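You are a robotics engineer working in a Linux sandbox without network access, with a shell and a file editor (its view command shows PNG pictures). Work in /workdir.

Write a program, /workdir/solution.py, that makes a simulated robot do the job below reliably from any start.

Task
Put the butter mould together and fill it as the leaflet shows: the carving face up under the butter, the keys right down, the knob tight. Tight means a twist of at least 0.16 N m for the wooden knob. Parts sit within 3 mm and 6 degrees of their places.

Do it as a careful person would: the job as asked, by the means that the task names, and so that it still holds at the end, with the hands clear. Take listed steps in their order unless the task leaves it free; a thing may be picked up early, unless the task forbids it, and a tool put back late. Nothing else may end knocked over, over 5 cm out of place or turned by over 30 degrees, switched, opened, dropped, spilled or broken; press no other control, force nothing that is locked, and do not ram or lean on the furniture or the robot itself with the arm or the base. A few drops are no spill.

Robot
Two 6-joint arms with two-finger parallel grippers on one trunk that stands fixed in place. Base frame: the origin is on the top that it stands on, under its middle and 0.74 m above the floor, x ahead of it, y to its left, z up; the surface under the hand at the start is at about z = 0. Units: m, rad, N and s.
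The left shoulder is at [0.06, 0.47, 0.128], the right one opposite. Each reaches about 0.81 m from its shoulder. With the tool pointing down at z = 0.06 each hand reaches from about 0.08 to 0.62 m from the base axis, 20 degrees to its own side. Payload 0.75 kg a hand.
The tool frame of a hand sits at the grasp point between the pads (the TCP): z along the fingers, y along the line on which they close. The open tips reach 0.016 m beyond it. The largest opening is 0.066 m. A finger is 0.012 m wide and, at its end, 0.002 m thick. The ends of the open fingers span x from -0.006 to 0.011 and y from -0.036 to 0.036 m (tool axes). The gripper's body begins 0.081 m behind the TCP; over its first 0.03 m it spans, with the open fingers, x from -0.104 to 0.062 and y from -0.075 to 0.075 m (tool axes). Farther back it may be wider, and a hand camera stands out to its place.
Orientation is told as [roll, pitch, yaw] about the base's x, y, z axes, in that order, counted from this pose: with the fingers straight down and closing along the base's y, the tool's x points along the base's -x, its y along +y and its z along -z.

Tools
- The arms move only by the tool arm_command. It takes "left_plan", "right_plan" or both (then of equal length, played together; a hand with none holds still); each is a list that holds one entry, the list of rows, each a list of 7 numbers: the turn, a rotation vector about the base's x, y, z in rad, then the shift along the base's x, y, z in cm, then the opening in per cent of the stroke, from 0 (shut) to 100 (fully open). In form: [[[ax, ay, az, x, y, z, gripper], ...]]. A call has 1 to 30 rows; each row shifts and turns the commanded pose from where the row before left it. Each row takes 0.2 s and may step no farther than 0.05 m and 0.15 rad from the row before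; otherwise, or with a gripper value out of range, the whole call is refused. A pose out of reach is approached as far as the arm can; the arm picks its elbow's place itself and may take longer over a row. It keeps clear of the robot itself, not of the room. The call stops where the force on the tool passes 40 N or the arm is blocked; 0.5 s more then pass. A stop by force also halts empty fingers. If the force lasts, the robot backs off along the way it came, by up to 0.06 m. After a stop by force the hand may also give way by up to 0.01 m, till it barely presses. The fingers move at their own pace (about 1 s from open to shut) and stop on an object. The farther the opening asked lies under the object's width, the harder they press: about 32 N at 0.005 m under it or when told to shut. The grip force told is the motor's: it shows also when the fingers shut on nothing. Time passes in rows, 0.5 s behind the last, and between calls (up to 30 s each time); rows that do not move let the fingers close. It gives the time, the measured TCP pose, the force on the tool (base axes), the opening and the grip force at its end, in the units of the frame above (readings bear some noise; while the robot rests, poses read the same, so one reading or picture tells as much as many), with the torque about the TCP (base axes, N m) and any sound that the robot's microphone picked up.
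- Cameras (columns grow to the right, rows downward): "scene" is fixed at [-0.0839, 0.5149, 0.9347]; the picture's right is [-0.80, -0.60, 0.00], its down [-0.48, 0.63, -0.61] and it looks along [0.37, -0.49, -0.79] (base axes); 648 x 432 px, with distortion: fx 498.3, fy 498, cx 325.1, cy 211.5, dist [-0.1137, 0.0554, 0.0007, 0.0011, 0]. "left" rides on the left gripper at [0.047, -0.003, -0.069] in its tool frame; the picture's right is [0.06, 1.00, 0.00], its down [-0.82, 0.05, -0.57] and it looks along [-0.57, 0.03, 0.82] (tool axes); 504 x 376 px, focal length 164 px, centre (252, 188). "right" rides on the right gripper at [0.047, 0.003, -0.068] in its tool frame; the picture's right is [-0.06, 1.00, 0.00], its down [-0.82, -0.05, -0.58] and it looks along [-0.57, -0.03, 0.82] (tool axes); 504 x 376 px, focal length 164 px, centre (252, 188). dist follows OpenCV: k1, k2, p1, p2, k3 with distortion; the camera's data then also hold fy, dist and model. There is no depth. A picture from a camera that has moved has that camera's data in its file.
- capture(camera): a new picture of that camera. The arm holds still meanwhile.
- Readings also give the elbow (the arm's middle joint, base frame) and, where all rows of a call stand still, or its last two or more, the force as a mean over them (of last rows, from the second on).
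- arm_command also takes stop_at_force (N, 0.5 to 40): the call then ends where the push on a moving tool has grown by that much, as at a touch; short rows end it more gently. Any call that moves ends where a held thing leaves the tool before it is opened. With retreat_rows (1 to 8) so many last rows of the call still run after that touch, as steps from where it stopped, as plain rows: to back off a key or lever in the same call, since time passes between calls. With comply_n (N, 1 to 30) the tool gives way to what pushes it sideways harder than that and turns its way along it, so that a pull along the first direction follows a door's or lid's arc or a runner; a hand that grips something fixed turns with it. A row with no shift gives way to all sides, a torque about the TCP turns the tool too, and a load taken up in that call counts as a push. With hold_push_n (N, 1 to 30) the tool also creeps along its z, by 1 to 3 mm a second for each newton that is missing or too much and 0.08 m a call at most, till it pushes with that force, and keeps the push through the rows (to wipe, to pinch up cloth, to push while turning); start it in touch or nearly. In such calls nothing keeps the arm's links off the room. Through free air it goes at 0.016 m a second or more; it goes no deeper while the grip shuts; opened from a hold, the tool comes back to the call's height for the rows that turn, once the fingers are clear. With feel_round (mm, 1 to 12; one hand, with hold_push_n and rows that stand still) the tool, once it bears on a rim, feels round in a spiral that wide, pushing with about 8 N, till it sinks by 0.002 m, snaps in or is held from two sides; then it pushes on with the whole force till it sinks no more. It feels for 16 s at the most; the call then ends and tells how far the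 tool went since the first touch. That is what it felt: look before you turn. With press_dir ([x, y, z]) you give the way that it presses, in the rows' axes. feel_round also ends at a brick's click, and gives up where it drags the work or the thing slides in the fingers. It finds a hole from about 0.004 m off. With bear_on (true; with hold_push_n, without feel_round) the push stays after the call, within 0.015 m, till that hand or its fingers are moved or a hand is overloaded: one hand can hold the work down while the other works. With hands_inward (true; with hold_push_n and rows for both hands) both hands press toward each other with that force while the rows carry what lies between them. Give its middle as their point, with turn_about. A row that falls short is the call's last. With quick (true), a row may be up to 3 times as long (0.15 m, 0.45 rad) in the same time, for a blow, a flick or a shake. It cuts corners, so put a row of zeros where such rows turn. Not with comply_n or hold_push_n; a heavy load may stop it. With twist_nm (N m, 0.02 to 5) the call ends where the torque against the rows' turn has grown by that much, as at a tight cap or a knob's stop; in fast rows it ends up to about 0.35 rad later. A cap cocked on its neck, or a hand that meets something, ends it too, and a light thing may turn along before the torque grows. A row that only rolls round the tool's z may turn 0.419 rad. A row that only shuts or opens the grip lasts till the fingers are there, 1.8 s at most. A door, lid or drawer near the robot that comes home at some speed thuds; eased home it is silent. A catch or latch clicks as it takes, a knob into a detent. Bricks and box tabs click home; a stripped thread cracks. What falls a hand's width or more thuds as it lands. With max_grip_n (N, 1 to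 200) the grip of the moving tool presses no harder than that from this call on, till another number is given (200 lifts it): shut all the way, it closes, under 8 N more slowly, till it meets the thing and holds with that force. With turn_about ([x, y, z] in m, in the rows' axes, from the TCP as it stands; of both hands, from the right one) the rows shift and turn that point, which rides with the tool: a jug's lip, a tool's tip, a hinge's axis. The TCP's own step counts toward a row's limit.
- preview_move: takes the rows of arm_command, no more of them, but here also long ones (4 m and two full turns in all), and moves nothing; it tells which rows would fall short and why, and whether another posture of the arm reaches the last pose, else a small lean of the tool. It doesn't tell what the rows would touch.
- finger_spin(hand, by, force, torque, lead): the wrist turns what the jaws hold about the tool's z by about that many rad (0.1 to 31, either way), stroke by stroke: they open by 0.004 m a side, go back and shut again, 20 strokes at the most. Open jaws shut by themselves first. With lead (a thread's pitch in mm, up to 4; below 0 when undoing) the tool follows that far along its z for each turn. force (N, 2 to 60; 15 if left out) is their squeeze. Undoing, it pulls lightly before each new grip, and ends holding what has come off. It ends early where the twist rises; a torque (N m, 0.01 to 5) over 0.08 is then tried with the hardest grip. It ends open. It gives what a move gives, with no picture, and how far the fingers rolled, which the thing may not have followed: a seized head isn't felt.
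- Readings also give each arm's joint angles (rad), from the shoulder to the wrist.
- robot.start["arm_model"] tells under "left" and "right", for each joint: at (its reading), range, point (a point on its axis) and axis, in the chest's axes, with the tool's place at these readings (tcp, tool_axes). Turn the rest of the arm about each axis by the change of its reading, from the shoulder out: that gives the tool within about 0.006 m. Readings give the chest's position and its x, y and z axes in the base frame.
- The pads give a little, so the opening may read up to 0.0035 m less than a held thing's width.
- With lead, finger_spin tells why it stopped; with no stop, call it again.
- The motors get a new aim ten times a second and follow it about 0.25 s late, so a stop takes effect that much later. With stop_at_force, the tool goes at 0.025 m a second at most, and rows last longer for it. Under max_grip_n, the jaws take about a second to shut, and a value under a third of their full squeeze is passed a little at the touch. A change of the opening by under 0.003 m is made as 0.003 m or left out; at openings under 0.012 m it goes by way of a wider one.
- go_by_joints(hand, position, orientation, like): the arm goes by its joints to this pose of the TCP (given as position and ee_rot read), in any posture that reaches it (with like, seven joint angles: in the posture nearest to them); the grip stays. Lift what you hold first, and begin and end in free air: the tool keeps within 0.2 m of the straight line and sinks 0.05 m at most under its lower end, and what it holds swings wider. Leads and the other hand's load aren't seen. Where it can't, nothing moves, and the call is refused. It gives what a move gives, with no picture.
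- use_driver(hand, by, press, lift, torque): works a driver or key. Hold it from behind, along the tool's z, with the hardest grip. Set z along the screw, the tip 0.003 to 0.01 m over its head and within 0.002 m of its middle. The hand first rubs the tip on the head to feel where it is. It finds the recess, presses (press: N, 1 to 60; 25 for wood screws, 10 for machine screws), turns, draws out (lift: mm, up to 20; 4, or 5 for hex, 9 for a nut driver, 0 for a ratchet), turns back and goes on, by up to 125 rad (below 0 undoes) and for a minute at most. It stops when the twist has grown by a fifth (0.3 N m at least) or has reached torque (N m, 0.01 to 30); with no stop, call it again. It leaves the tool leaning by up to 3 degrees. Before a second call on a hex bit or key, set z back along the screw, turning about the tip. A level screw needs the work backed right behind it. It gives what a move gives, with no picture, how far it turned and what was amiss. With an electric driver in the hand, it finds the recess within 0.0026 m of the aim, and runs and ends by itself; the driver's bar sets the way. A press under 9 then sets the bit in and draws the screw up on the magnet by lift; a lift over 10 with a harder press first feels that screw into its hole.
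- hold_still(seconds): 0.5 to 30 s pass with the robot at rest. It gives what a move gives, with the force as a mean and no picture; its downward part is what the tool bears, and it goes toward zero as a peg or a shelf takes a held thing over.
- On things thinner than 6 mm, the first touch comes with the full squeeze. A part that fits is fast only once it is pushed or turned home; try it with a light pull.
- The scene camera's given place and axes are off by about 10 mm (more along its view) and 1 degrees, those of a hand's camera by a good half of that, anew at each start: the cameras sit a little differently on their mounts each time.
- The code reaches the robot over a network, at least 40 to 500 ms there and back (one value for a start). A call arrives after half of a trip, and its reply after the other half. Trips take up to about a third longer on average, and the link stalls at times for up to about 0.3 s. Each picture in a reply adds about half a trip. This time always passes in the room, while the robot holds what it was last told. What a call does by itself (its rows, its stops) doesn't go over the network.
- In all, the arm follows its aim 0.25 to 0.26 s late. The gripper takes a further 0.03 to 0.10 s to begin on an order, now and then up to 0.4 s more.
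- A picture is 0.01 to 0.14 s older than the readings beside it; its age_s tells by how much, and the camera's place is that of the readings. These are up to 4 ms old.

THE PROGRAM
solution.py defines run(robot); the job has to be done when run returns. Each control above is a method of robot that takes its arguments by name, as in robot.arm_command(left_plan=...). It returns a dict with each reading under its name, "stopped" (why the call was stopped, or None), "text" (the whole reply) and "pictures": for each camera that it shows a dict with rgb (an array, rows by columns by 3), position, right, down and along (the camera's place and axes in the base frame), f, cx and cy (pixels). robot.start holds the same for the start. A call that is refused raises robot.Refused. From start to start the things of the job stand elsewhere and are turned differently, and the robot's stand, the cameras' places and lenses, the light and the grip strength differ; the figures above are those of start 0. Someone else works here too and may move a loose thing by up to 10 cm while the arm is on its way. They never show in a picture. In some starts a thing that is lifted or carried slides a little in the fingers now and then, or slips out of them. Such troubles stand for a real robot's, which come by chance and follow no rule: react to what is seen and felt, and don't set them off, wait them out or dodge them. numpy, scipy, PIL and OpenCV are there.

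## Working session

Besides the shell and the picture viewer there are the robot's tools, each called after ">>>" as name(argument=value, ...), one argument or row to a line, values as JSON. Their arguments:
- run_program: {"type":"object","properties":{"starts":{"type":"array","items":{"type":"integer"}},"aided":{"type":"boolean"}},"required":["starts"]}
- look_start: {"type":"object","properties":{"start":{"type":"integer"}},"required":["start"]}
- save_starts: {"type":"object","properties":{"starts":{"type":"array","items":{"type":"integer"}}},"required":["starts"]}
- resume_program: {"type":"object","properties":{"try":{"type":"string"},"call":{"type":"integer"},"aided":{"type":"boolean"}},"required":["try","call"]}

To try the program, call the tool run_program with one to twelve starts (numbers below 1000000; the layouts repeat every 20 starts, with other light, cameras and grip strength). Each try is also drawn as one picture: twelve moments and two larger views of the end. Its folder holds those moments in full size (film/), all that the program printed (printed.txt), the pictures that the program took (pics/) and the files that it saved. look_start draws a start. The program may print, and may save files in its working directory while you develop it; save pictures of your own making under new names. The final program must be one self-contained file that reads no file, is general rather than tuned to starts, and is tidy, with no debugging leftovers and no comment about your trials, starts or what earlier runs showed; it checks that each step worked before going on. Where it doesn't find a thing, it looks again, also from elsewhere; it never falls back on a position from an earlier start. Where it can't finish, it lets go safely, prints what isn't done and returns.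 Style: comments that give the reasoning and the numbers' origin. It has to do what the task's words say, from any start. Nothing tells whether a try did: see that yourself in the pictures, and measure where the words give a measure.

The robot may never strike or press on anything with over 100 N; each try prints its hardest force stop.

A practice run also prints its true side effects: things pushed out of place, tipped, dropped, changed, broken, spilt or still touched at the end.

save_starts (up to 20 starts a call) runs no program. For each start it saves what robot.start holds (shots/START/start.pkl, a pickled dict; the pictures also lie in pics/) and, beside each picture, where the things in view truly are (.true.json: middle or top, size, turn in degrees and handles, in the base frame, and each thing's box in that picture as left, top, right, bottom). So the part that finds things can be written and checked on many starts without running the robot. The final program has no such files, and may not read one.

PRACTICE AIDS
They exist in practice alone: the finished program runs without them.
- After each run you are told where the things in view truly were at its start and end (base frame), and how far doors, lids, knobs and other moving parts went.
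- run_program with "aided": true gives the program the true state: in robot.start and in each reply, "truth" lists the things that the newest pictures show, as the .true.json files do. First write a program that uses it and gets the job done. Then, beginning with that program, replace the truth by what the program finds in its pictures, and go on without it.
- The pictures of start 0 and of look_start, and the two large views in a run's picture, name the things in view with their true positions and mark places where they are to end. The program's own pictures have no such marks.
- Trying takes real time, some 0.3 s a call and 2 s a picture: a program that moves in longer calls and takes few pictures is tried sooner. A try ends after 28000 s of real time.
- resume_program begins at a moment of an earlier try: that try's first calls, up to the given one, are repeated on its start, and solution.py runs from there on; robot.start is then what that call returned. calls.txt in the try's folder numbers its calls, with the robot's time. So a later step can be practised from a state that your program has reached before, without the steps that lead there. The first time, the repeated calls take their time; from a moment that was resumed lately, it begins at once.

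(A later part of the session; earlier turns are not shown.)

```bash
cd /workdir && ls dev && wc -l dev/g_*.py && cat dev/g_geom.py dev/g_shape.py dev/g_models.py
```

```text
base0.py
build.py
c1.py
c2.py
g_bench.py
g_geom.py
g_hand.py
g_job.py
g_models.py
g_shape.py
g_vision.py
holdset.py
lay.py
lg.py
lib.py
mounts.pkl
replay.py
sheet.py
show.py
t1.py
t10.py
t11.py
t12.py
t13.py
t14.py
t15.py
t16.py
t17.py
t18.py
t19.py
t2.py
t20.py
t21.py
t22.py
t23.py
t24.py
t25.py
t3.py
t4.py
t5.py
t6.py
t7.py
t8.py
t9.py
variants.txt
viewT.pkl
x_dev.py
x_id.py
x_id2.py
x_knob.py
x_spin.py
x_survey.py
  365 dev/g_bench.py
  116 dev/g_geom.py
  249 dev/g_hand.py
  523 dev/g_job.py
   64 dev/g_models.py
  156 dev/g_shape.py
  229 dev/g_vision.py
 1702 total
import contextlib
import copy
import itertools

import cv2
import numpy as np
from scipy.linalg import block_diag
from scipy.spatial import ConvexHull
from scipy.spatial.transform import Rotation

MM = 1e-3
DEG = np.pi / 180
X, Y, Z = np.eye(3)
DOWN = np.diag([-1.0, 1.0, -1.0])  # the tool's axes when its roll, pitch and yaw read zero


# ---------------------------------------------------------------- poses (4 x 4 matrices)

def rot(vector):
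    return cv2.Rodrigues(np.asarray(vector, float))[0]


def rotvec(R):
    return Rotation.from_matrix(R).as_rotvec()


def pose(p=(0, 0, 0), R=None, yaw=0.0):
    T = np.eye(4)
    T[:3, :3] = rot(Z * yaw) if R is None else R
    T[:3, 3] = p
    return T


def inv(T):
    return pose(-T[:3, :3].T @ T[:3, 3], T[:3, :3].T)


def apply(T, points):
    return np.asarray(points) @ T[:3, :3].T + T[:3, 3]


def nudged(T, step):
    """T shifted by step[:3] and turned about its own origin by step[3:], in the outer axes."""
    return pose(T[:3, 3] + step[:3], rot(step[3:]) @ T[:3, :3])


def shifted(T, d):
    return pose(T[:3, 3] + d, T[:3, :3])


def gap(A, B):
    """The step for which nudged(B, step) is A."""
    return np.r_[A[:3, 3] - B[:3, 3], rotvec(A[:3, :3] @ B[:3, :3].T)]


def yaw_of(T):
    return np.arctan2(T[1, 0], T[0, 0])


def wrap(angle, period=2 * np.pi):
    return (angle + period / 2) % period - period / 2


def unit(v):
    return v / np.linalg.norm(v, axis=-1, keepdims=True)


def norm(v):
    return float(np.linalg.norm(v))


def spread(shift, turn, axes=np.eye(3), pivot=np.zeros(3)):
    """A pose's covariance from standard deviations in mm and degrees: one number, or one for each axis.

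    The turns are about a point that lies at pivot from the pose's origin.
    """
    modes = np.kron(np.eye(2), axes)
    modes[:3, 3:] = np.cross(pivot, axes.T).T
    return modes * np.r_[np.ones(3) * shift * MM, np.ones(3) * turn * DEG] ** 2 @ modes.T


class Chain:
    """One arm's kinematics, from the model that the robot gives."""
    USED = [0, 1, 3, 4, 5, 6]  # the third of the seven listed joints has no travel

    def __init__(self, start, side):
        model = start["arm_model"][side]
        chest = np.array([0, 0, start["chest position"][2]])
        self.at = np.array(model["at"])[self.USED]
        self.range = np.array(model["range"])[self.USED]
        self.point = np.array(model["point"])[self.USED] + chest
        self.axis = unit(np.array(model["axis"])[self.USED])
        axes = Rotation.from_matrix(np.array(model["tool_axes"]).T).as_matrix()
        self.tool = pose(model["tcp"] + chest, axes)

    def forward(self, q):
        """The tool's pose and its Jacobian (rows: shift, then turn)."""
        T, axes, points = np.eye(4), [], []
        for a, c, angle in zip(self.axis, self.point, q - self.at):
            axes.append(T[:3, :3] @ a)
            points.append(apply(T, c))
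            R = rot(a * angle)
            T = T @ pose(c - R @ c, R)
        T = T @ self.tool
        return T, np.c_[np.cross(axes, T[:3, 3] - points), axes].T

    def inverse(self, T, q):
        """The joint angles near q that put the tool at T, or None."""
        for _ in range(25):
            now, J = self.forward(q)
            miss = gap(T, now)
            if norm(miss[:3]) < 1e-5 and norm(miss[3:]) < 1e-4:
                return q
            step = np.linalg.solve(J.T @ J + 1e-5 * np.eye(6), J.T @ miss)
            q = q + step * min(1.0, 0.35 / np.abs(step).max())
        return None


# ---------------------------------------------------------------- shapes

def box(x, y, z):
    """The corners of a box, in mm; a single number stands for that much to either side."""
    spans = [(-s, s) if np.isscalar(s) else s for s in (x, y, z)]
    return np.array([[a, b, c] for a in spans[0] for b in spans[1] for c in spans[2]], float)


def slab(outline, half):
    """An outline of (x, z) points, drawn out along y."""
    return np.array([[x, y, z] for x, z in outline for y in (-half, half)], float)


def turned(profile, sides=24):
    """A turned piece from (radius, z) points."""
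    angles = np.arange(sides) * 2 * np.pi / sides
    return np.array([[r * np.cos(a), r * np.sin(a), z] for r, z in profile for a in angles])


def rounded(x, y, radius, levels):
    """A plate with round corners; levels are (inset, z) pairs."""
    angles = np.linspace(0, np.pi / 2, 5)
    return np.array([[sx * (x - radius + (radius - inset) * np.cos(a)),
                      sy * (y - radius + (radius - inset) * np.sin(a)), z]
                     for inset, z in levels for sx in (-1, 1) for sy in (-1, 1) for a in angles])


def rectangle(x, y, z):
    c = box(x, y, (z, z))[[0, 2, 6, 4]]
    return [(c[i], c[(i + 1) % 4]) for i in range(4)]


class Solid:
    """A convex piece: the points x with normal . x + offset <= 0 for all its faces."""

    def __init__(self, corners):
        self.hull = ConvexHull(corners)
        planes = np.unique(self.hull.equations.round(7), axis=0)
        self.normal, self.offset = planes[:, :3], planes[:, 3]
        self.centre = corners.mean(0)
        self.radius = np.linalg.norm(corners - self.centre, axis=1).max()

    def depth(self, points):
        """How far inside the points lie (below zero: at least that far outside)."""
        return -(points @ self.normal.T + self.offset).max(1)

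    def edges(self):
        h = self.hull
        for i, neighbours in enumerate(h.neighbors):
            for k, j in enumerate(neighbours):
                if j > i and h.equations[i, :3] @ h.equations[j, :3] < 0.99999:
                    a, b = h.points[np.delete(h.simplices[i], k)]
                    yield a, b, h.equations[i, :3], h.equations[j, :3]

    def hides(self, eye, points):
        """Which lines of sight pass through the piece, shrunk a little so that it spares its own edges."""
        ray = points - eye
        along = np.clip(ray @ (self.centre - eye) / (ray * ray).sum(1), 0, 1)
        near = np.linalg.norm(eye + along[:, None] * ray - self.centre, axis=1) < self.radius
        if near.any():
            slope = ray[near] @ self.normal.T + 1e-12
            cut = -(self.normal @ eye + self.offset + 0.1 * MM) / slope
            enter = np.where(slope < 0, cut, 0).max(1)
            leave = np.where(slope > 0, cut, 1).min(1)
            near[near] = np.maximum(enter, 0) < np.minimum(leave, 1)
        return near


class Shape:
    """A rigid thing made of convex pieces (mm), with a point on each mm of its edges.

    marks are edges that lie in an upward face: the rim of a shallow slot, a sheet of paper.
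    """

    def __init__(self, *pieces, marks=()):
        self.solids = [Solid(p * MM) for p in pieces]
        self.corners = np.vstack(pieces) * MM
        self.centre = (self.corners.min(0) + self.corners.max(0)) / 2
        self.radius = np.linalg.norm(self.corners - self.centre, axis=1).max()
        runs = [self._run(a * MM, b * MM, Z, Z, 1.0) for a, b in marks]
        for solid in self.solids:
            others = [s for s in self.solids if s is not solid]
            for a, b, n1, n2 in solid.edges():
                # Where faces meet at under 40 degrees, the edge shows only as an outline.
                run = self._run(a, b, n1, n2, float(n1 @ n2 < np.cos(40 * DEG)))
                # An edge is gone where another piece lies against one of its faces.
                free = np.ones(len(run), bool)
                for face, other_face in ((n1, n2), (n2, n1)):
                    probe = run[:, :3] + 0.05 * MM * (face - unit(other_face - face * (n1 @ n2)))
                    for other in others:
                        free &= other.depth(probe) < 0
                runs.append(run[free])
        table = np.vstack(runs)
        self.points, self.steps, self.n1, self.n2 = (table[:, i:i + 3] for i in (0, 3, 6, 9))
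        self.crease = table[:, 12] > 0
        self.probes = np.vstack([self.points[::3], [s.centre for s in self.solids]])  # for collision tests

    @staticmethod
    def _run(a, b, n1, n2, crease):
        count = max(1, round(norm(b - a) / MM))
        points = a + np.outer((np.arange(count) + 0.5) / count, b - a)
        return np.c_[points, np.tile(np.r_[(b - a) / count, n1, n2, crease], (count, 1))]

    def depth(self, points):
        return np.max([s.depth(points) for s in self.solids], axis=0)

    def hides(self, eye, points):
        hidden = np.zeros(len(points), bool)
        for solid in self.solids:
            hidden |= solid.hides(eye, points)
        return hidden


class Placed:
    """Something with a pose T in the base frame. If it rides on a carrier, it moves with that."""
    carrier = None

    @property
    def T(self):
        return self.carrier.T @ self.local if self.carrier else self.local

    @T.setter
    def T(self, T):
        self.local = inv(self.carrier.T) @ T if self.carrier else T

    def ride(self, carrier):
        self.carrier, self.T = carrier, self.T


class Body(Placed):
    def __init__(self, shape, T, name=""):
        self.shape, self.T, self.name = shape, T, name
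        self.seat = None  # its place in the plinth's frame, once it has been put there
        self.score = 0.0  # its support in the newest picture
        self.grounded = False  # whether a hand keeps it pressed onto the plinth

    @property
    def corners(self):
        return apply(self.T, self.shape.corners)

    def hides(self, eye, points):
        back = inv(self.T)
        return self.shape.hides(apply(back, eye), apply(back, points))

    def depth(self, points):
        return self.shape.depth(apply(inv(self.T), points))


def clearance(a, b):
    """About how far apart two bodies are; below zero, how deep they run into each other."""
    apart = norm(apply(a.T, a.shape.centre) - apply(b.T, b.shape.centre)) - a.shape.radius - b.shape.radius
    if apart > 0.03:
        return apart
    return -max(p.depth(apply(q.T, q.shape.probes)).max() for p, q in ((a, b), (b, a)))


# ---------------------------------------------------------------- the kit
# Sizes in mm, measured in close pictures. Each part's origin is the middle of its underside,
# and its axes are those that it has in the finished mould, whose length runs along y.

SLOT_Y = 59.0
PLINTH = Shape(box(90, 110, (0, 22)),
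               marks=[e for s in (-1, 1) for e in rectangle(28.6, (s * SLOT_Y - 9.6, s * SLOT_Y + 9.6), 22)])


def _end_board():
    pieces = [box(28, 9, (0, 70))]
    for s in (-1, 1):
        z = (29, 50)
        pieces += [box((s * 28, s * 39), 9, z), box((s * 55, s * 64), 9, z),
                   box((s * 39, s * 55), (4, 9), z), box((s * 39, s * 55), (-9, -4), z)]
    return Shape(*pieces)


def _side_board():
    pieces = [box(6, 90, (0, 20)), box(6, 90, (43, 62)), box(6, 49.4, (20, 43))]
    return Shape(*pieces, *[box(6, (s * 68.6, s * 90), (20, 43)) for s in (-1, 1)])


END_BOARD, SIDE_BOARD = _end_board(), _side_board()
KEY = Shape(slab([(-7.2, 0), (0, 0), (3.5, 8.5), (3.5, 34.5), (-9.5, 34.5), (-9.5, 8.5)], 3.5),
            slab([(-9.5, 34.5), (9.5, 34.5), (9.5, 66.5), (8, 70), (4, 72), (-9.5, 72)], 3.5))
BLOCK = Shape(box(27.3, 49.4, (0, 12)))
BUTTER = Shape(rounded(26, 48, 4, [(4, 0), (1.2, 1.2), (0, 4), (0, 34), (1.2, 36.8), (4, 38)]))
PRESSER = Shape(box(27, 49, (0, 10.8)), turned([(11, 10.8), (11, 32)]), turned([(4, 32), (4, 44)], 12))
KNOB = Shape(turned([(11, 0), (11, 8)]),
             turned([(11, 8), (17.2, 15), (18, 17), (18, 29), (17, 31), (15, 32.2), (7, 33)]))
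NAMES = {END_BOARD: "end board", BLOCK: "carved block", SIDE_BOARD: "side board", KEY: "key",
         BUTTER: "butter", PRESSER: "presser", KNOB: "knob"}
# One tray holds the side boards between rails; the other has holders for the keys and a sheet of paper.
RAILS = [(-100, 70), (-15, 70)]
HOLDERS = [(-112.3, y) for y in (125.1, 65.1, 5.1, -54.9)]
_TRAY = rounded(165, 175, 10, [(0, 0), (0, 10)])
MOULD_TRAY = Shape(_TRAY, *[box((x + s * 6.5, x + s * 13), (y - 40, y + 40), (10, 22))
                            for x, y in RAILS for s in (-1, 1)])
BUTTER_TRAY = Shape(_TRAY, *[box((x - 15.2, x + 8.7), (y - 9.7, y + 9.7), (10, 32)) for x, y in HOLDERS],
                    marks=rectangle((-40, 45.7), (24.4, 150.5), 10))
LEAFLET = Shape(slab([(0, 0), (124, 265), (193, 0)], 210))
TRUNK = Body(Shape(turned([(55, 0), (55, 500)], 12)), np.eye(4))  # the robot's own post and its foot


# The gripper, in the tool's axes. The fingers were measured in the hands' pictures, with y counted
# from their gripping faces; they lean inward and touch a thing only with the last few mm.
TIP = np.array([3.2, 0, 16.3]) * MM  # between the middles of the fingers' ends
STROKE = 66 * MM


def _fingers(*pieces):
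    return [Shape(*[np.vstack(p) * [1, s, 1] for p in pieces]) for s in (-1, 1)]


_END = box((-1.7, 8.2), (0, 1.55), (16.3, 16.3))
FINGERTIPS = _fingers([_END, box((-18.3, 17.4), (4.5, 22.1), (-30, -30))])
FINGERS = _fingers([_END, box((-29, 23.4), (7.5, 35.4), (-60, -60))],
                   [box((-22, 21), (6, 27), (-40, -40)), box((-29, 26), (7, 45), (-47, -80))])
# The gripper's body as the robot's description gives it, and a 42 mm housing behind the camera's lens.
PALM = Shape(box((-104, 62), 75, (-160, -81)),
             slab([(64, -57), (30, -81), (43, -100), (77, -76)], 24))
```

```bash
cd /workdir && cat dev/g_vision.py dev/g_hand.py
```

```text
# ---------------------------------------------------------------- fitting shapes to pictures

class View(Placed):
    """A hand camera's picture; T is the camera's pose (right, down, along), which fits refine."""

    def __init__(self, picture):
        self.f, self.centre = picture["f"], np.array([picture["cx"], picture["cy"]]) - 0.5
        axes = np.array([picture["right"], picture["down"], picture["along"]]).T
        self.T = self.told = pose(picture["position"], Rotation.from_matrix(axes).as_matrix())
        self.load(np.asarray(picture["rgb"]))

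    def load(self, rgb):
        self.rgb, self.size = rgb, np.array(rgb.shape[1::-1])
        self.blind = np.zeros(rgb.shape[:2], bool)  # where the fingers are
        # Wood on wood differs more in hue than in brightness, so the hue counts extra.
        mix = np.array([[1 / 3, 1 / 3, 1 / 3], [0.9, -0.9, 0], [0.45, 0.45, -0.9]], np.float32)
        colour = cv2.GaussianBlur(rgb.astype(np.float32) @ mix.T, (0, 0), 0.7)
        self.gx = cv2.Scharr(colour, cv2.CV_32F, 1, 0) / 32
        self.gy = cv2.Scharr(colour, cv2.CV_32F, 0, 1) / 32

    def project(self, points):
        local = (points - self.T[:3, 3]) @ self.T[:3, :3]
        depth = np.maximum(local[..., 2:], 1e-4)
        return self.f * local[..., :2] / depth + self.centre, local[..., 2]

    def rays(self, uv):
        return np.c_[(uv - self.centre) / self.f, np.ones(len(uv))] @ self.T[:3, :3].T

    def shows(self, uv, depth):
        inside = (uv > 3) & (uv < self.size - 4)
        inside = inside[..., 0] & inside[..., 1] & (depth > 0.015)
        pixel = np.where(inside[..., None], uv + 0.5, 0).astype(int)
        return inside & ~self.blind[pixel[..., 1], pixel[..., 0]]

    def covered(self, bodies):
        """Which pixels look at one of these bodies, which are close to the camera."""
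        v, u = np.mgrid[1:self.size[1]:3, 1:self.size[0]:3]
        eye, rays = self.T[:3, 3], self.rays(np.c_[u.ravel(), v.ravel()])
        hidden = np.any([body.hides(eye, eye + 0.3 * rays) for body in bodies], axis=0)
        hidden = cv2.resize(hidden.reshape(u.shape).astype(np.float32), tuple(self.size)) > 0.3
        return cv2.dilate(hidden.astype(np.uint8), np.ones((3, 3))) > 0

    def contrast(self, uv):
        """A function that tells, for the normals (nx, ny) of edges at these pixels, how clearly they show.

        That is the colour's slope across the edge, less a part of its slope along it.
        """
        where = uv.astype(np.float32)
        gx, gy = (cv2.remap(g, where, None, cv2.INTER_LINEAR) for g in (self.gx, self.gy))
        xx, xy, yy = (np.einsum("...c,...c", a, b) for a, b in ((gx, gx), (gx, gy), (gy, gy)))
        return lambda nx, ny: np.sqrt(np.maximum((xx - yy) * (nx * nx - ny * ny) + 4 * xy * nx * ny, 0)
                                      / (nx * nx + ny * ny + 1e-12))


class Edges:
    """The edge points of a body that a view shows, about `spacing` pixels apart."""

    def __init__(self, view, body, others=(), spacing=2.5):
        self.view, self.body = view, body
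        s, T, eye = body.shape, body.T, view.T[:3, 3]
        to_eye = apply(inv(T), eye) - s.points
        front1, front2 = (s.n1 * to_eye).sum(1) > 0, (s.n2 * to_eye).sum(1) > 0
        index = np.flatnonzero((front1 != front2) | (front1 & s.crease))
        uv, depth = view.project(apply(T, s.points[index]))
        step = view.project(apply(T, s.points[index] + s.steps[index]))[0] - uv
        shown = view.shows(uv, depth)
        length = np.cumsum(np.linalg.norm(step, axis=1) * shown)
        keep = np.flatnonzero(shown & (np.diff(np.floor(length / spacing), prepend=0) > 0))
        for other in (body, *others):
            if len(keep):
                keep = keep[~other.hides(eye, apply(T, s.points[index[keep]]))]
        self.index, self.uv = index[keep], uv[keep]
        self.local = s.points[self.index]
        self.normal = unit(step[keep] @ np.array([[0.0, 1], [-1, 0]]))
        self.outline = (front1 != front2)[self.index]

    def __len__(self):
        return len(self.index)

    def search(self, reach):
        """Notes up to four places across each edge point where the picture has an edge."""
        offsets = np.arange(-reach - 1, reach + 1.1, 0.5)
        uv = self.uv[:, None] + offsets[:, None] * self.normal[:, None]
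        c = self.view.contrast(uv)(self.normal[:, :1], self.normal[:, 1:])
        before, peak, after = c[:, :-2], c[:, 1:-1], c[:, 2:]
        is_peak = (peak > before) & (peak >= after) & self.view.shows(uv[:, 1:-1], np.ones(peak.shape))
        place = offsets[1:-1] + 0.25 * (after - before) / np.maximum(2 * peak - before - after, 1e-6)
        # Grain and noise give slopes of 1 to 2 grey levels a pixel, true edges 4 and more.
        weight = is_peak * peak ** 2 / (peak ** 2 + 4.0 ** 2) * (1 + peak / 20)
        best = np.argsort(-weight, axis=1)[:, :4]
        self.found, self.weight = (np.take_along_axis(a, best, 1) for a in (place, weight))

    def misses(self, sigma):
        """For each point: how far (px) the picture's edge lies off, and how surely it is that edge."""
        world = apply(self.body.T, self.local)
        uv, depth = self.view.project(world)
        off = self.found - ((uv - self.uv) * self.normal).sum(1)[:, None]
        share = self.weight * np.exp(-0.5 * (off / sigma) ** 2)
        total = share.sum(1) + 1e-9
        # How the point moves along its normal as it is shifted in the base frame.
        lean = -((uv - self.view.centre) * self.normal).sum(1)
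        slope = np.c_[self.view.f * self.normal, lean] / depth[:, None] @ self.view.T[:3, :3].T
        return (share * off).sum(1) / total, total / (total + 0.2), slope, world


def evidence(views, bodies, hiding=()):
    """The bodies' edge points in view, and for each how surely the picture has an edge within about a pixel."""
    points, sure = [np.zeros((0, 3))], [np.zeros(0)]
    for view in views:
        for body in bodies:
            edges = Edges(view, body, [o for o in (*bodies, *hiding) if o is not body])
            if len(edges):
                edges.search(2)
                points.append(apply(body.T, edges.local))
                sure.append(edges.misses(0.8)[1])
    return np.vstack(points), np.concatenate(sure)


def matches(views, bodies, hiding=()):
    return evidence(views, bodies, hiding)[1]


def support(views, bodies, hiding=(), few=10):
    """The share of edge points that match. A few prove nothing, so as many misses are added."""
    sure = matches(views, bodies, hiding)
    return float(sure.sum() / (len(sure) + few))


def fit(views, bodies, free, reach=6, hiding=(), guess=None):
    """Moves the free views and bodies till the bodies' edges lie on those of the pictures.

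    free maps each to the covariance of its present pose. reach is how far off (px) the edges may
    lie. guess may map some to another pose to set out from. Returns the new covariances.
    """
    slot = {item: slice(6 * i, 6 * i + 6) for i, item in enumerate(free)}
    start = {item: copy.copy(item) for item in free}
    prior = block_diag(*map(np.linalg.inv, free.values()))
    for item, T in (guess or {}).items():
        item.T = T
    for reach in np.geomspace(max(reach, 2), 2, int(np.log2(max(reach, 2)) + 0.5)):
        seen = [Edges(v, b, [o for o in (*bodies, *hiding) if o is not b], max(2.5, reach / 2))
                for v in views for b in bodies if v in free or b in free or b.carrier in free]
        seen = [e for e in seen if len(e)]
        for e in seen:
            e.search(reach)
        for sigma in np.geomspace(reach / 2, max(0.5, reach / 5), 4).repeat(2):
            H = prior.copy()
            g = prior @ np.concatenate([gap(start[item].T, item.T) for item in free])
            for e in seen:
                off, sure, slope, world = e.misses(sigma)
                J = np.zeros((len(e), len(prior)))
                for item, sign in ((e.body, 1), (e.body.carrier, 1), (e.view, -1)):
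                    if item in slot:
                        J[:, slot[item]] = sign * np.c_[slope, np.cross(world - item.T[:3, 3], slope)]
                # Neighbouring points share their errors, so each counts as twice as noisy.
                weighted = J.T * (sure / (2 * sigma) ** 2)
                H += weighted @ J
                g += weighted @ off
            step = np.linalg.solve(H, g)
            for item in free:
                item.T = nudged(item.T, step[slot[item]])
    covariance = np.linalg.inv(H)
    return {item: covariance[slot[item], slot[item]] for item in free}


def best_fit(item, doubt, views, bodies, reach, hiding=(), guesses=(), judge=support):
    """Fits one view or body from its present pose and from each guess. Returns its score and covariance."""
    start, tries = item.T, []
    for T in (start, *guesses):
        item.T = start
        after = fit(views, bodies, {item: doubt}, reach, hiding, {item: T})[item]
        tries.append((judge(views, bodies, hiding), item.T, after))
    score, item.T, after = max(tries, key=lambda t: t[0])
    return score, after


def scatter(T, doubt, count):
    """Poses round T that are as widely spread as this covariance says."""
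    return [nudged(T, step) for step in np.random.default_rng(0).multivariate_normal(np.zeros(6), doubt, count)]


def likely_poses(shape, views, centre, radius, rest, yaws, count, known=()):
    """The best poses of a shape within radius of centre, by how its level rims match edges.

    They differ from the pose rest by a level shift and a yaw. The pictures are laid onto the level of
    each rim, where only things of that height line up in all. The places of known bodies are left out.
    """
    cell, turns = 2 * MM, 12
    points, steps = apply(rest, shape.points), shape.steps @ rest[:3, :3].T
    is_rim = (np.abs(shape.n1 @ rest[2, :3]) > 0.6) != (np.abs(shape.n2 @ rest[2, :3]) > 0.6)
    is_mark = (shape.n1 == shape.n2).all(1)
    rim = np.flatnonzero((is_rim | is_mark) & (np.abs(steps[:, 2]) < 1e-6))
    rim = rim[::max(1, len(rim) // 150)]
    margin = int(np.linalg.norm(points[:, :2], axis=1).max() / cell) + 2
    inner = int(radius / cell)
    axis = np.arange(-inner - margin, inner + margin + 1) * cell
    evidence = {}
    for level in np.unique(points[rim, 2].round(4)):
        ground = np.dstack(np.broadcast_arrays(centre[0] + axis[:, None], centre[1] + axis, level))
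        total, weight = np.full((turns, *ground.shape[:2]), 0.1, np.float32), 1.0
        for view in views:
            uv, depth = view.project(ground)
            shown = cv2.erode(view.shows(uv, depth).astype(np.uint8), np.ones((5, 5)))
            along_x, along_y = ((view.project(ground + d * MM)[0] - uv).astype(np.float32) for d in (X, Y))
            weight, contrast = weight + shown, view.contrast(uv)
            for k, angle in enumerate(np.arange(turns) * np.pi / turns):
                way = float(np.cos(angle)) * along_x + float(np.sin(angle)) * along_y
                c = contrast(way[..., 1], -way[..., 0])
                total[k] += cv2.dilate(c ** 2 / (c ** 2 + 6.0 ** 2), np.ones((3, 3))) * shown
        # Clutter has edges of all directions, so those that stand out from the others count most.
        evidence[level] = ((total - 0.5 * total.mean(0)) / weight).astype(np.float32)
    scores = np.zeros((len(yaws), 2 * inner + 1, 2 * inner + 1), np.float32)
    for score, yaw in zip(scores, yaws):
        for point, step in zip(apply(pose(yaw=yaw), points[rim]), steps[rim]):
            k = round((np.arctan2(step[1], step[0]) + yaw) * turns / np.pi) % turns
            i, j = margin + np.round(point[:2] / cell).astype(int)
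            score += evidence[point[2].round(4)][k, i:i + len(score), j:j + len(score)]
    places = ground[margin:-margin, margin:-margin] * [1, 1, 0]
    for body in known:
        depth = body.depth(places.reshape(-1, 3) + Z * (points[:, 2].min() + 16 * MM))
        scores[:, depth.reshape(scores.shape[1:]) > -5 * MM] = -np.inf
    poses = []
    for _ in range(count):
        k, i, j = np.unravel_index(scores.argmax(), scores.shape)
        poses.append(pose(places[i, j], yaw=yaws[k]) @ rest)
        scores[:, max(i - 5, 0):i + 6, max(j - 5, 0):j + 6] = -np.inf
    return poses


# ---------------------------------------------------------------- the arms

class Trouble(Exception):
    """A step has not worked."""


class Hand:
    """An arm with its gripper and camera. Its methods take true poses, not those that the robot tells.

    The told ones are off by several mm and degrees. Offsets of the six joints, of the arm's base and
    of the camera on its mount explain that to about 0.3 mm; they are learnt from every picture.
    """
    JOINT_DOUBT = np.diag(np.r_[np.array([2, 1, 1, 3, 2.5, 1.5]) * DEG, np.array([12, 12, 5]) * MM] ** 2)

    def __init__(self, robot, side):
        self.robot, self.side = robot, side
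        self.sign = 1 if side == "left" else -1
        self.chain = Chain(robot.start, side)
        self.opening, self.load, self.parked = STROKE, None, False
        self._read(robot.start)
        self.aim = self.q
        # The camera's told pose in the tool's frame, and what each picture gave for it.
        self.lens = inv(self.chain.forward(self.q)[0]) @ View(robot.start["pictures"][side]).told
        self.lenses = [self.lens]
        self.forget()

    def forget(self):
        self.errors = np.zeros(15)  # joints, base, mount
        self.doubt = block_diag(self.JOINT_DOUBT, spread(7, 0.8))
        self.leftover = np.zeros(6)  # what the newest picture showed beyond the errors

    # ------------------------------------------------------------ where the hand is

    def _read(self, reply):
        told = pose(reply[self.side + "_position"],
                    Rotation.from_euler("xyz", reply[self.side + "_ee_rot"]).as_matrix() @ DOWN)
        # The joints' own readings are rounded more coarsely than the pose.
        self.q = self._joints(told, np.array(reply[self.side + "_joint angles"])[Chain.USED])
        self.width = reply[self.side + "_grip_width"]
        self.twist = -float(told[:3, 2] @ reply[self.side + "_wrist_torque"])  # against a clockwise turn

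    def _joints(self, told, near):
        q = self.chain.inverse(told, near)
        return near if q is None else q

    def tool(self, q):
        return shifted(self.chain.forward(q + self.errors[:6])[0], self.errors[6:9])

    @property
    def T(self):
        return nudged(self.tool(self.q), self.leftover)

    @property
    def mount(self):
        """The camera's true pose in the tool's frame."""
        return nudged(self.lens, self.errors[9:])

    @property
    def grasp(self):
        """The tool's pose in its load's frame."""
        return inv(self.load.local)

    def solve(self, T, near=None):
        """The joint readings at which the tool is at T, or None if the arm cannot work there."""
        target = shifted(nudged(T, -self.leftover), -self.errors[6:9])
        if near is None:
            out = target[:3, 3] - 0.2 * target[:3, 2] - self.chain.point[1]
            heading = np.arctan2(out[1], out[0])
            near = np.array([heading * self.chain.axis[0, 2], 0.2, 1.3, 0, 1.5, 0])
            twist = (inv(self.chain.forward(near)[0]) @ target)[:2, 0]
            near[5] = np.arctan2(twist[1], twist[0]) * np.sign(self.chain.axis[5] @ self.chain.tool[:3, 2])
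        q = self.chain.inverse(target, near + self.errors[:6])
        if q is None:
            return None
        q = wrap(q - self.errors[:6])
        inside = np.all((q > self.chain.range[:, 0] + 0.03) & (q < self.chain.range[:, 1] - 0.03))
        # With the elbow or the wrist almost straight, small steps need large turns of the joints.
        return q if inside and q[2] > 0.1 and q[4] > 0.1 else None

    def reach(self, T, near=None):
        q = self.solve(T, near)
        if q is None:
            raise Trouble(f"the {self.side} arm cannot reach {T[:3, 3].round(2)}")
        return q

    # ------------------------------------------------------------ moving

    def _call(self, control, **arguments):
        try:
            return getattr(self.robot, control)(**arguments)
        except self.robot.Refused as refusal:
            raise Trouble(f"the robot refused a call: {refusal}") from refusal

    def _send(self, rows, **options):
        rows = [[*map(float, row), float(100 * self.opening / STROKE)] for row in rows]
        for i in range(0, len(rows), 30):
            reply = self._call("arm_command", **{self.side + "_plan": [rows[i:i + 30]]}, **options)
            self._read(reply)
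            if reply["stopped"]:
                self.aim = self.q
                raise Trouble(f"the {self.side} arm was {reply['stopped']}")
        if self.load and self.width < 3 * MM:
            raise Trouble(f"the {self.load.name} has slipped out")

    def _lead(self, q, way):
        """How far the joints' aims must be ahead for them to get to q, moving that way (-1 to 1).

        Weight makes them sag and friction holds them back, the shoulder the more the farther the arm
        reaches out. The numbers (mrad) come from driving each joint to and fro in eight postures.
        """
        reach = -self.chain.forward(q)[1][2, 1]
        sag = np.array([2, -48 * reach, -4.5, 0.5, -3, 2])
        play = np.array([2, 5 + 27 * reach, 6.5, 3, 5, 2])
        return (sag + play * way) * 1e-3

    def _follow(self, path, rest=3):
        """Leads the joints through path. The rows of rest let the soft arm catch up."""
        rows, last, behind = [], self.chain.forward(self.aim)[0], self.q
        for q in path:
            way = np.clip((q - behind) / 0.004, -1, 1)
            behind = q - 0.004 * way
            self.aim = q + self._lead(q, way)
            T = self.chain.forward(self.aim)[0]
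            step = gap(T, last)
            parts = int(max(norm(step[:3]) / 0.048, norm(step[3:]) / 0.145)) + 1
            rows += [np.r_[step[3:], 100 * step[:3]] / parts] * parts
            last = T
        self.parked = False
        self._send(rows + [np.zeros(6)] * rest)

    def sync(self):
        """Gives the arm an aim outright, in free air: rows only add to its aim, which it never tells."""
        aim = self.q + self._lead(self.q, 0)
        T = self.chain.forward(aim)[0]
        turn = Rotation.from_matrix(T[:3, :3] @ DOWN).as_euler("xyz")
        self._read(self._call("go_by_joints", hand=self.side, position=T[:3, 3].tolist(),
                              orientation=turn.tolist(), like=np.insert(aim, 2, 0).tolist()))
        self.aim = aim

    def _raised(self, q, height):
        """q with the shoulder lifted till gripper and load are that high; this never leaves the reach."""
        low = [*self.fingers(np.eye(4), self.opening, FINGERTIPS), Body(PALM, np.eye(4))]
        low += [Body(self.load.shape, self.load.local)] if self.load else []
        q, points = q.copy(), np.vstack([body.corners for body in low])
        for _ in range(3):
            q[1] += max(height - apply(self.tool(q), points)[:, 2].min(), 0) / self.chain.forward(q)[1][2, 1]
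        return q

    def travel(self, T, height, sink=True):
        """Rises to height, swings over joint by joint and sinks to T; the way up from both must be clear."""
        goal = self.reach(T)
        stops = [self.q, self._raised(self.q, height), self._raised(goal, height), goal][:3 + sink]
        path = []
        for leg, (a, b) in enumerate(zip(stops, stops[1:])):
            count = int(max(norm(gap(self.tool(a), self.tool(b))[:3]) / 0.025, np.abs(b - a).max() / 0.11)) + 2
            for share in (1 - np.cos(np.pi * np.arange(1, count + 1) / count)) / 2:
                if norm(b - a) > 1e-3:
                    q = a + share * (b - a)
                    path.append(self._raised(q, height) if leg == 1 else q)
        self._follow(path)

    def move(self, *poses, pace=0.008):
        """Goes straight from pose to pose, by about pace in each row; it ends within 1 to 2 mm."""
        path, here = [self.q], self.T
        for T in poses:
            step = gap(T, here)
            count = int(max(norm(step[:3]) / pace, norm(step[3:]) * 0.1 / pace)) + 1
            for i in range(count):
                path.append(self.reach(nudged(here, step * (i + 1) / count), path[-1]))
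            here = T
        self._follow(path[1:], rest=2)

    def grip(self, opening, **options):
        self.opening = min(opening, STROKE)
        self._send([np.zeros(6)] * 2, **options)

    def take(self, body, force):
        self.grip(0, max_grip_n=force)
        body.ride(self)
        body.local[1, 3] = 0  # the fingers have centred it
        self.load = body

    def hand_off(self, carrier=None):
        """Counts the load as resting on the carrier, or else on the table, and returns it."""
        body, self.load = self.load, None
        body.ride(carrier)
        return body

    # ------------------------------------------------------------ seeing

    @staticmethod
    def fingers(T, width, shapes=FINGERS):
        return [Body(shape, T @ pose(Y * s * width / 2)) for s, shape in zip((-1, 1), shapes)]

    def capture(self):
        view = View(self._call("capture", camera=self.side)["pictures"][self.side])
        self.lenses.append(inv(self.chain.forward(self.q)[0]) @ view.told)
        self.lens = nudged(self.lens, np.median([gap(T, self.lens) for T in self.lenses], axis=0))
        # The arm creeps on after a move, so the picture's own pose is the newer reading.
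        view.q = self.q = self._joints(view.told @ inv(self.lens), self.q)
        view.T, view.width = self.T @ self.mount, self.width
        self.mask(view)
        return view

    def mask(self, view, load=None):
        """Marks where the fingers and this load of theirs hide the room."""
        tool = view.T @ inv(self.mount)
        held = [Body(load.shape, tool @ load.local)] if load else []
        view.blind = view.covered(self.fingers(tool, view.width) + held)
        view.blind[318:] = True  # the fingers' carriage

    def find_mount(self, views):
        """Finds how the camera sits, from where it sees the open fingers."""
        # The room changes from picture to picture, so the brightest of each pixel leaves only them dark.
        grey = np.sort([v.rgb.mean(2) for v in views], axis=0)[-2].clip(0, 110)
        view = copy.copy(views[0])
        view.load(np.dstack([grey] * 3))
        view.T, doubt = self.lens, self.doubt[9:, 9:]
        tips = self.fingers(np.eye(4), view.width, FINGERTIPS)
        doubt = best_fit(view, doubt, [view], tips, 24, guesses=scatter(view.T, doubt, 7))[1]
        self.errors[9:], self.doubt[9:, 9:] = gap(view.T, self.lens), doubt + spread(0.4, 0.15)

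    def expect(self, view):
        """Puts the view where the errors say it is. Returns how it depends on them, and its covariance."""
        tool, J = self.chain.forward(view.q + self.errors[:6])
        view.T = shifted(tool, self.errors[6:9]) @ self.mount
        J[:3] += np.cross(J[3:].T, tool[:3, :3] @ self.mount[:3, 3]).T
        H = np.c_[J, np.eye(6, 3), np.kron(np.eye(2), tool[:3, :3])]
        return H, H @ self.doubt @ H.T + spread(0.5, 0.15)

    def learn(self, view, doubt):
        """Corrects the errors by the view's fitted pose, which has this covariance (a Kalman step)."""
        seen, mount = view.T, self.mount
        H, expected = self.expect(view)
        gain = self.doubt @ H.T @ np.linalg.inv(expected)
        self.errors = self.errors + gain @ gap(seen, view.T)
        self.doubt = self.doubt - gain @ (expected - doubt) @ gain.T
        # The errors drift with posture and load, so old pictures must slowly lose their say.
        self.doubt[:9, :9] += self.JOINT_DOUBT * 0.015 ** 2
        if self.load:  # it stays where the camera has seen it
            self.load.local = self.mount @ inv(mount) @ self.load.local
        view.T = seen
        self.trust(view)

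    def trust(self, view):
        """Takes the view's fitted pose as the truth for the moves that follow."""
        self.leftover = gap(view.T @ inv(self.mount), self.tool(view.q))
```

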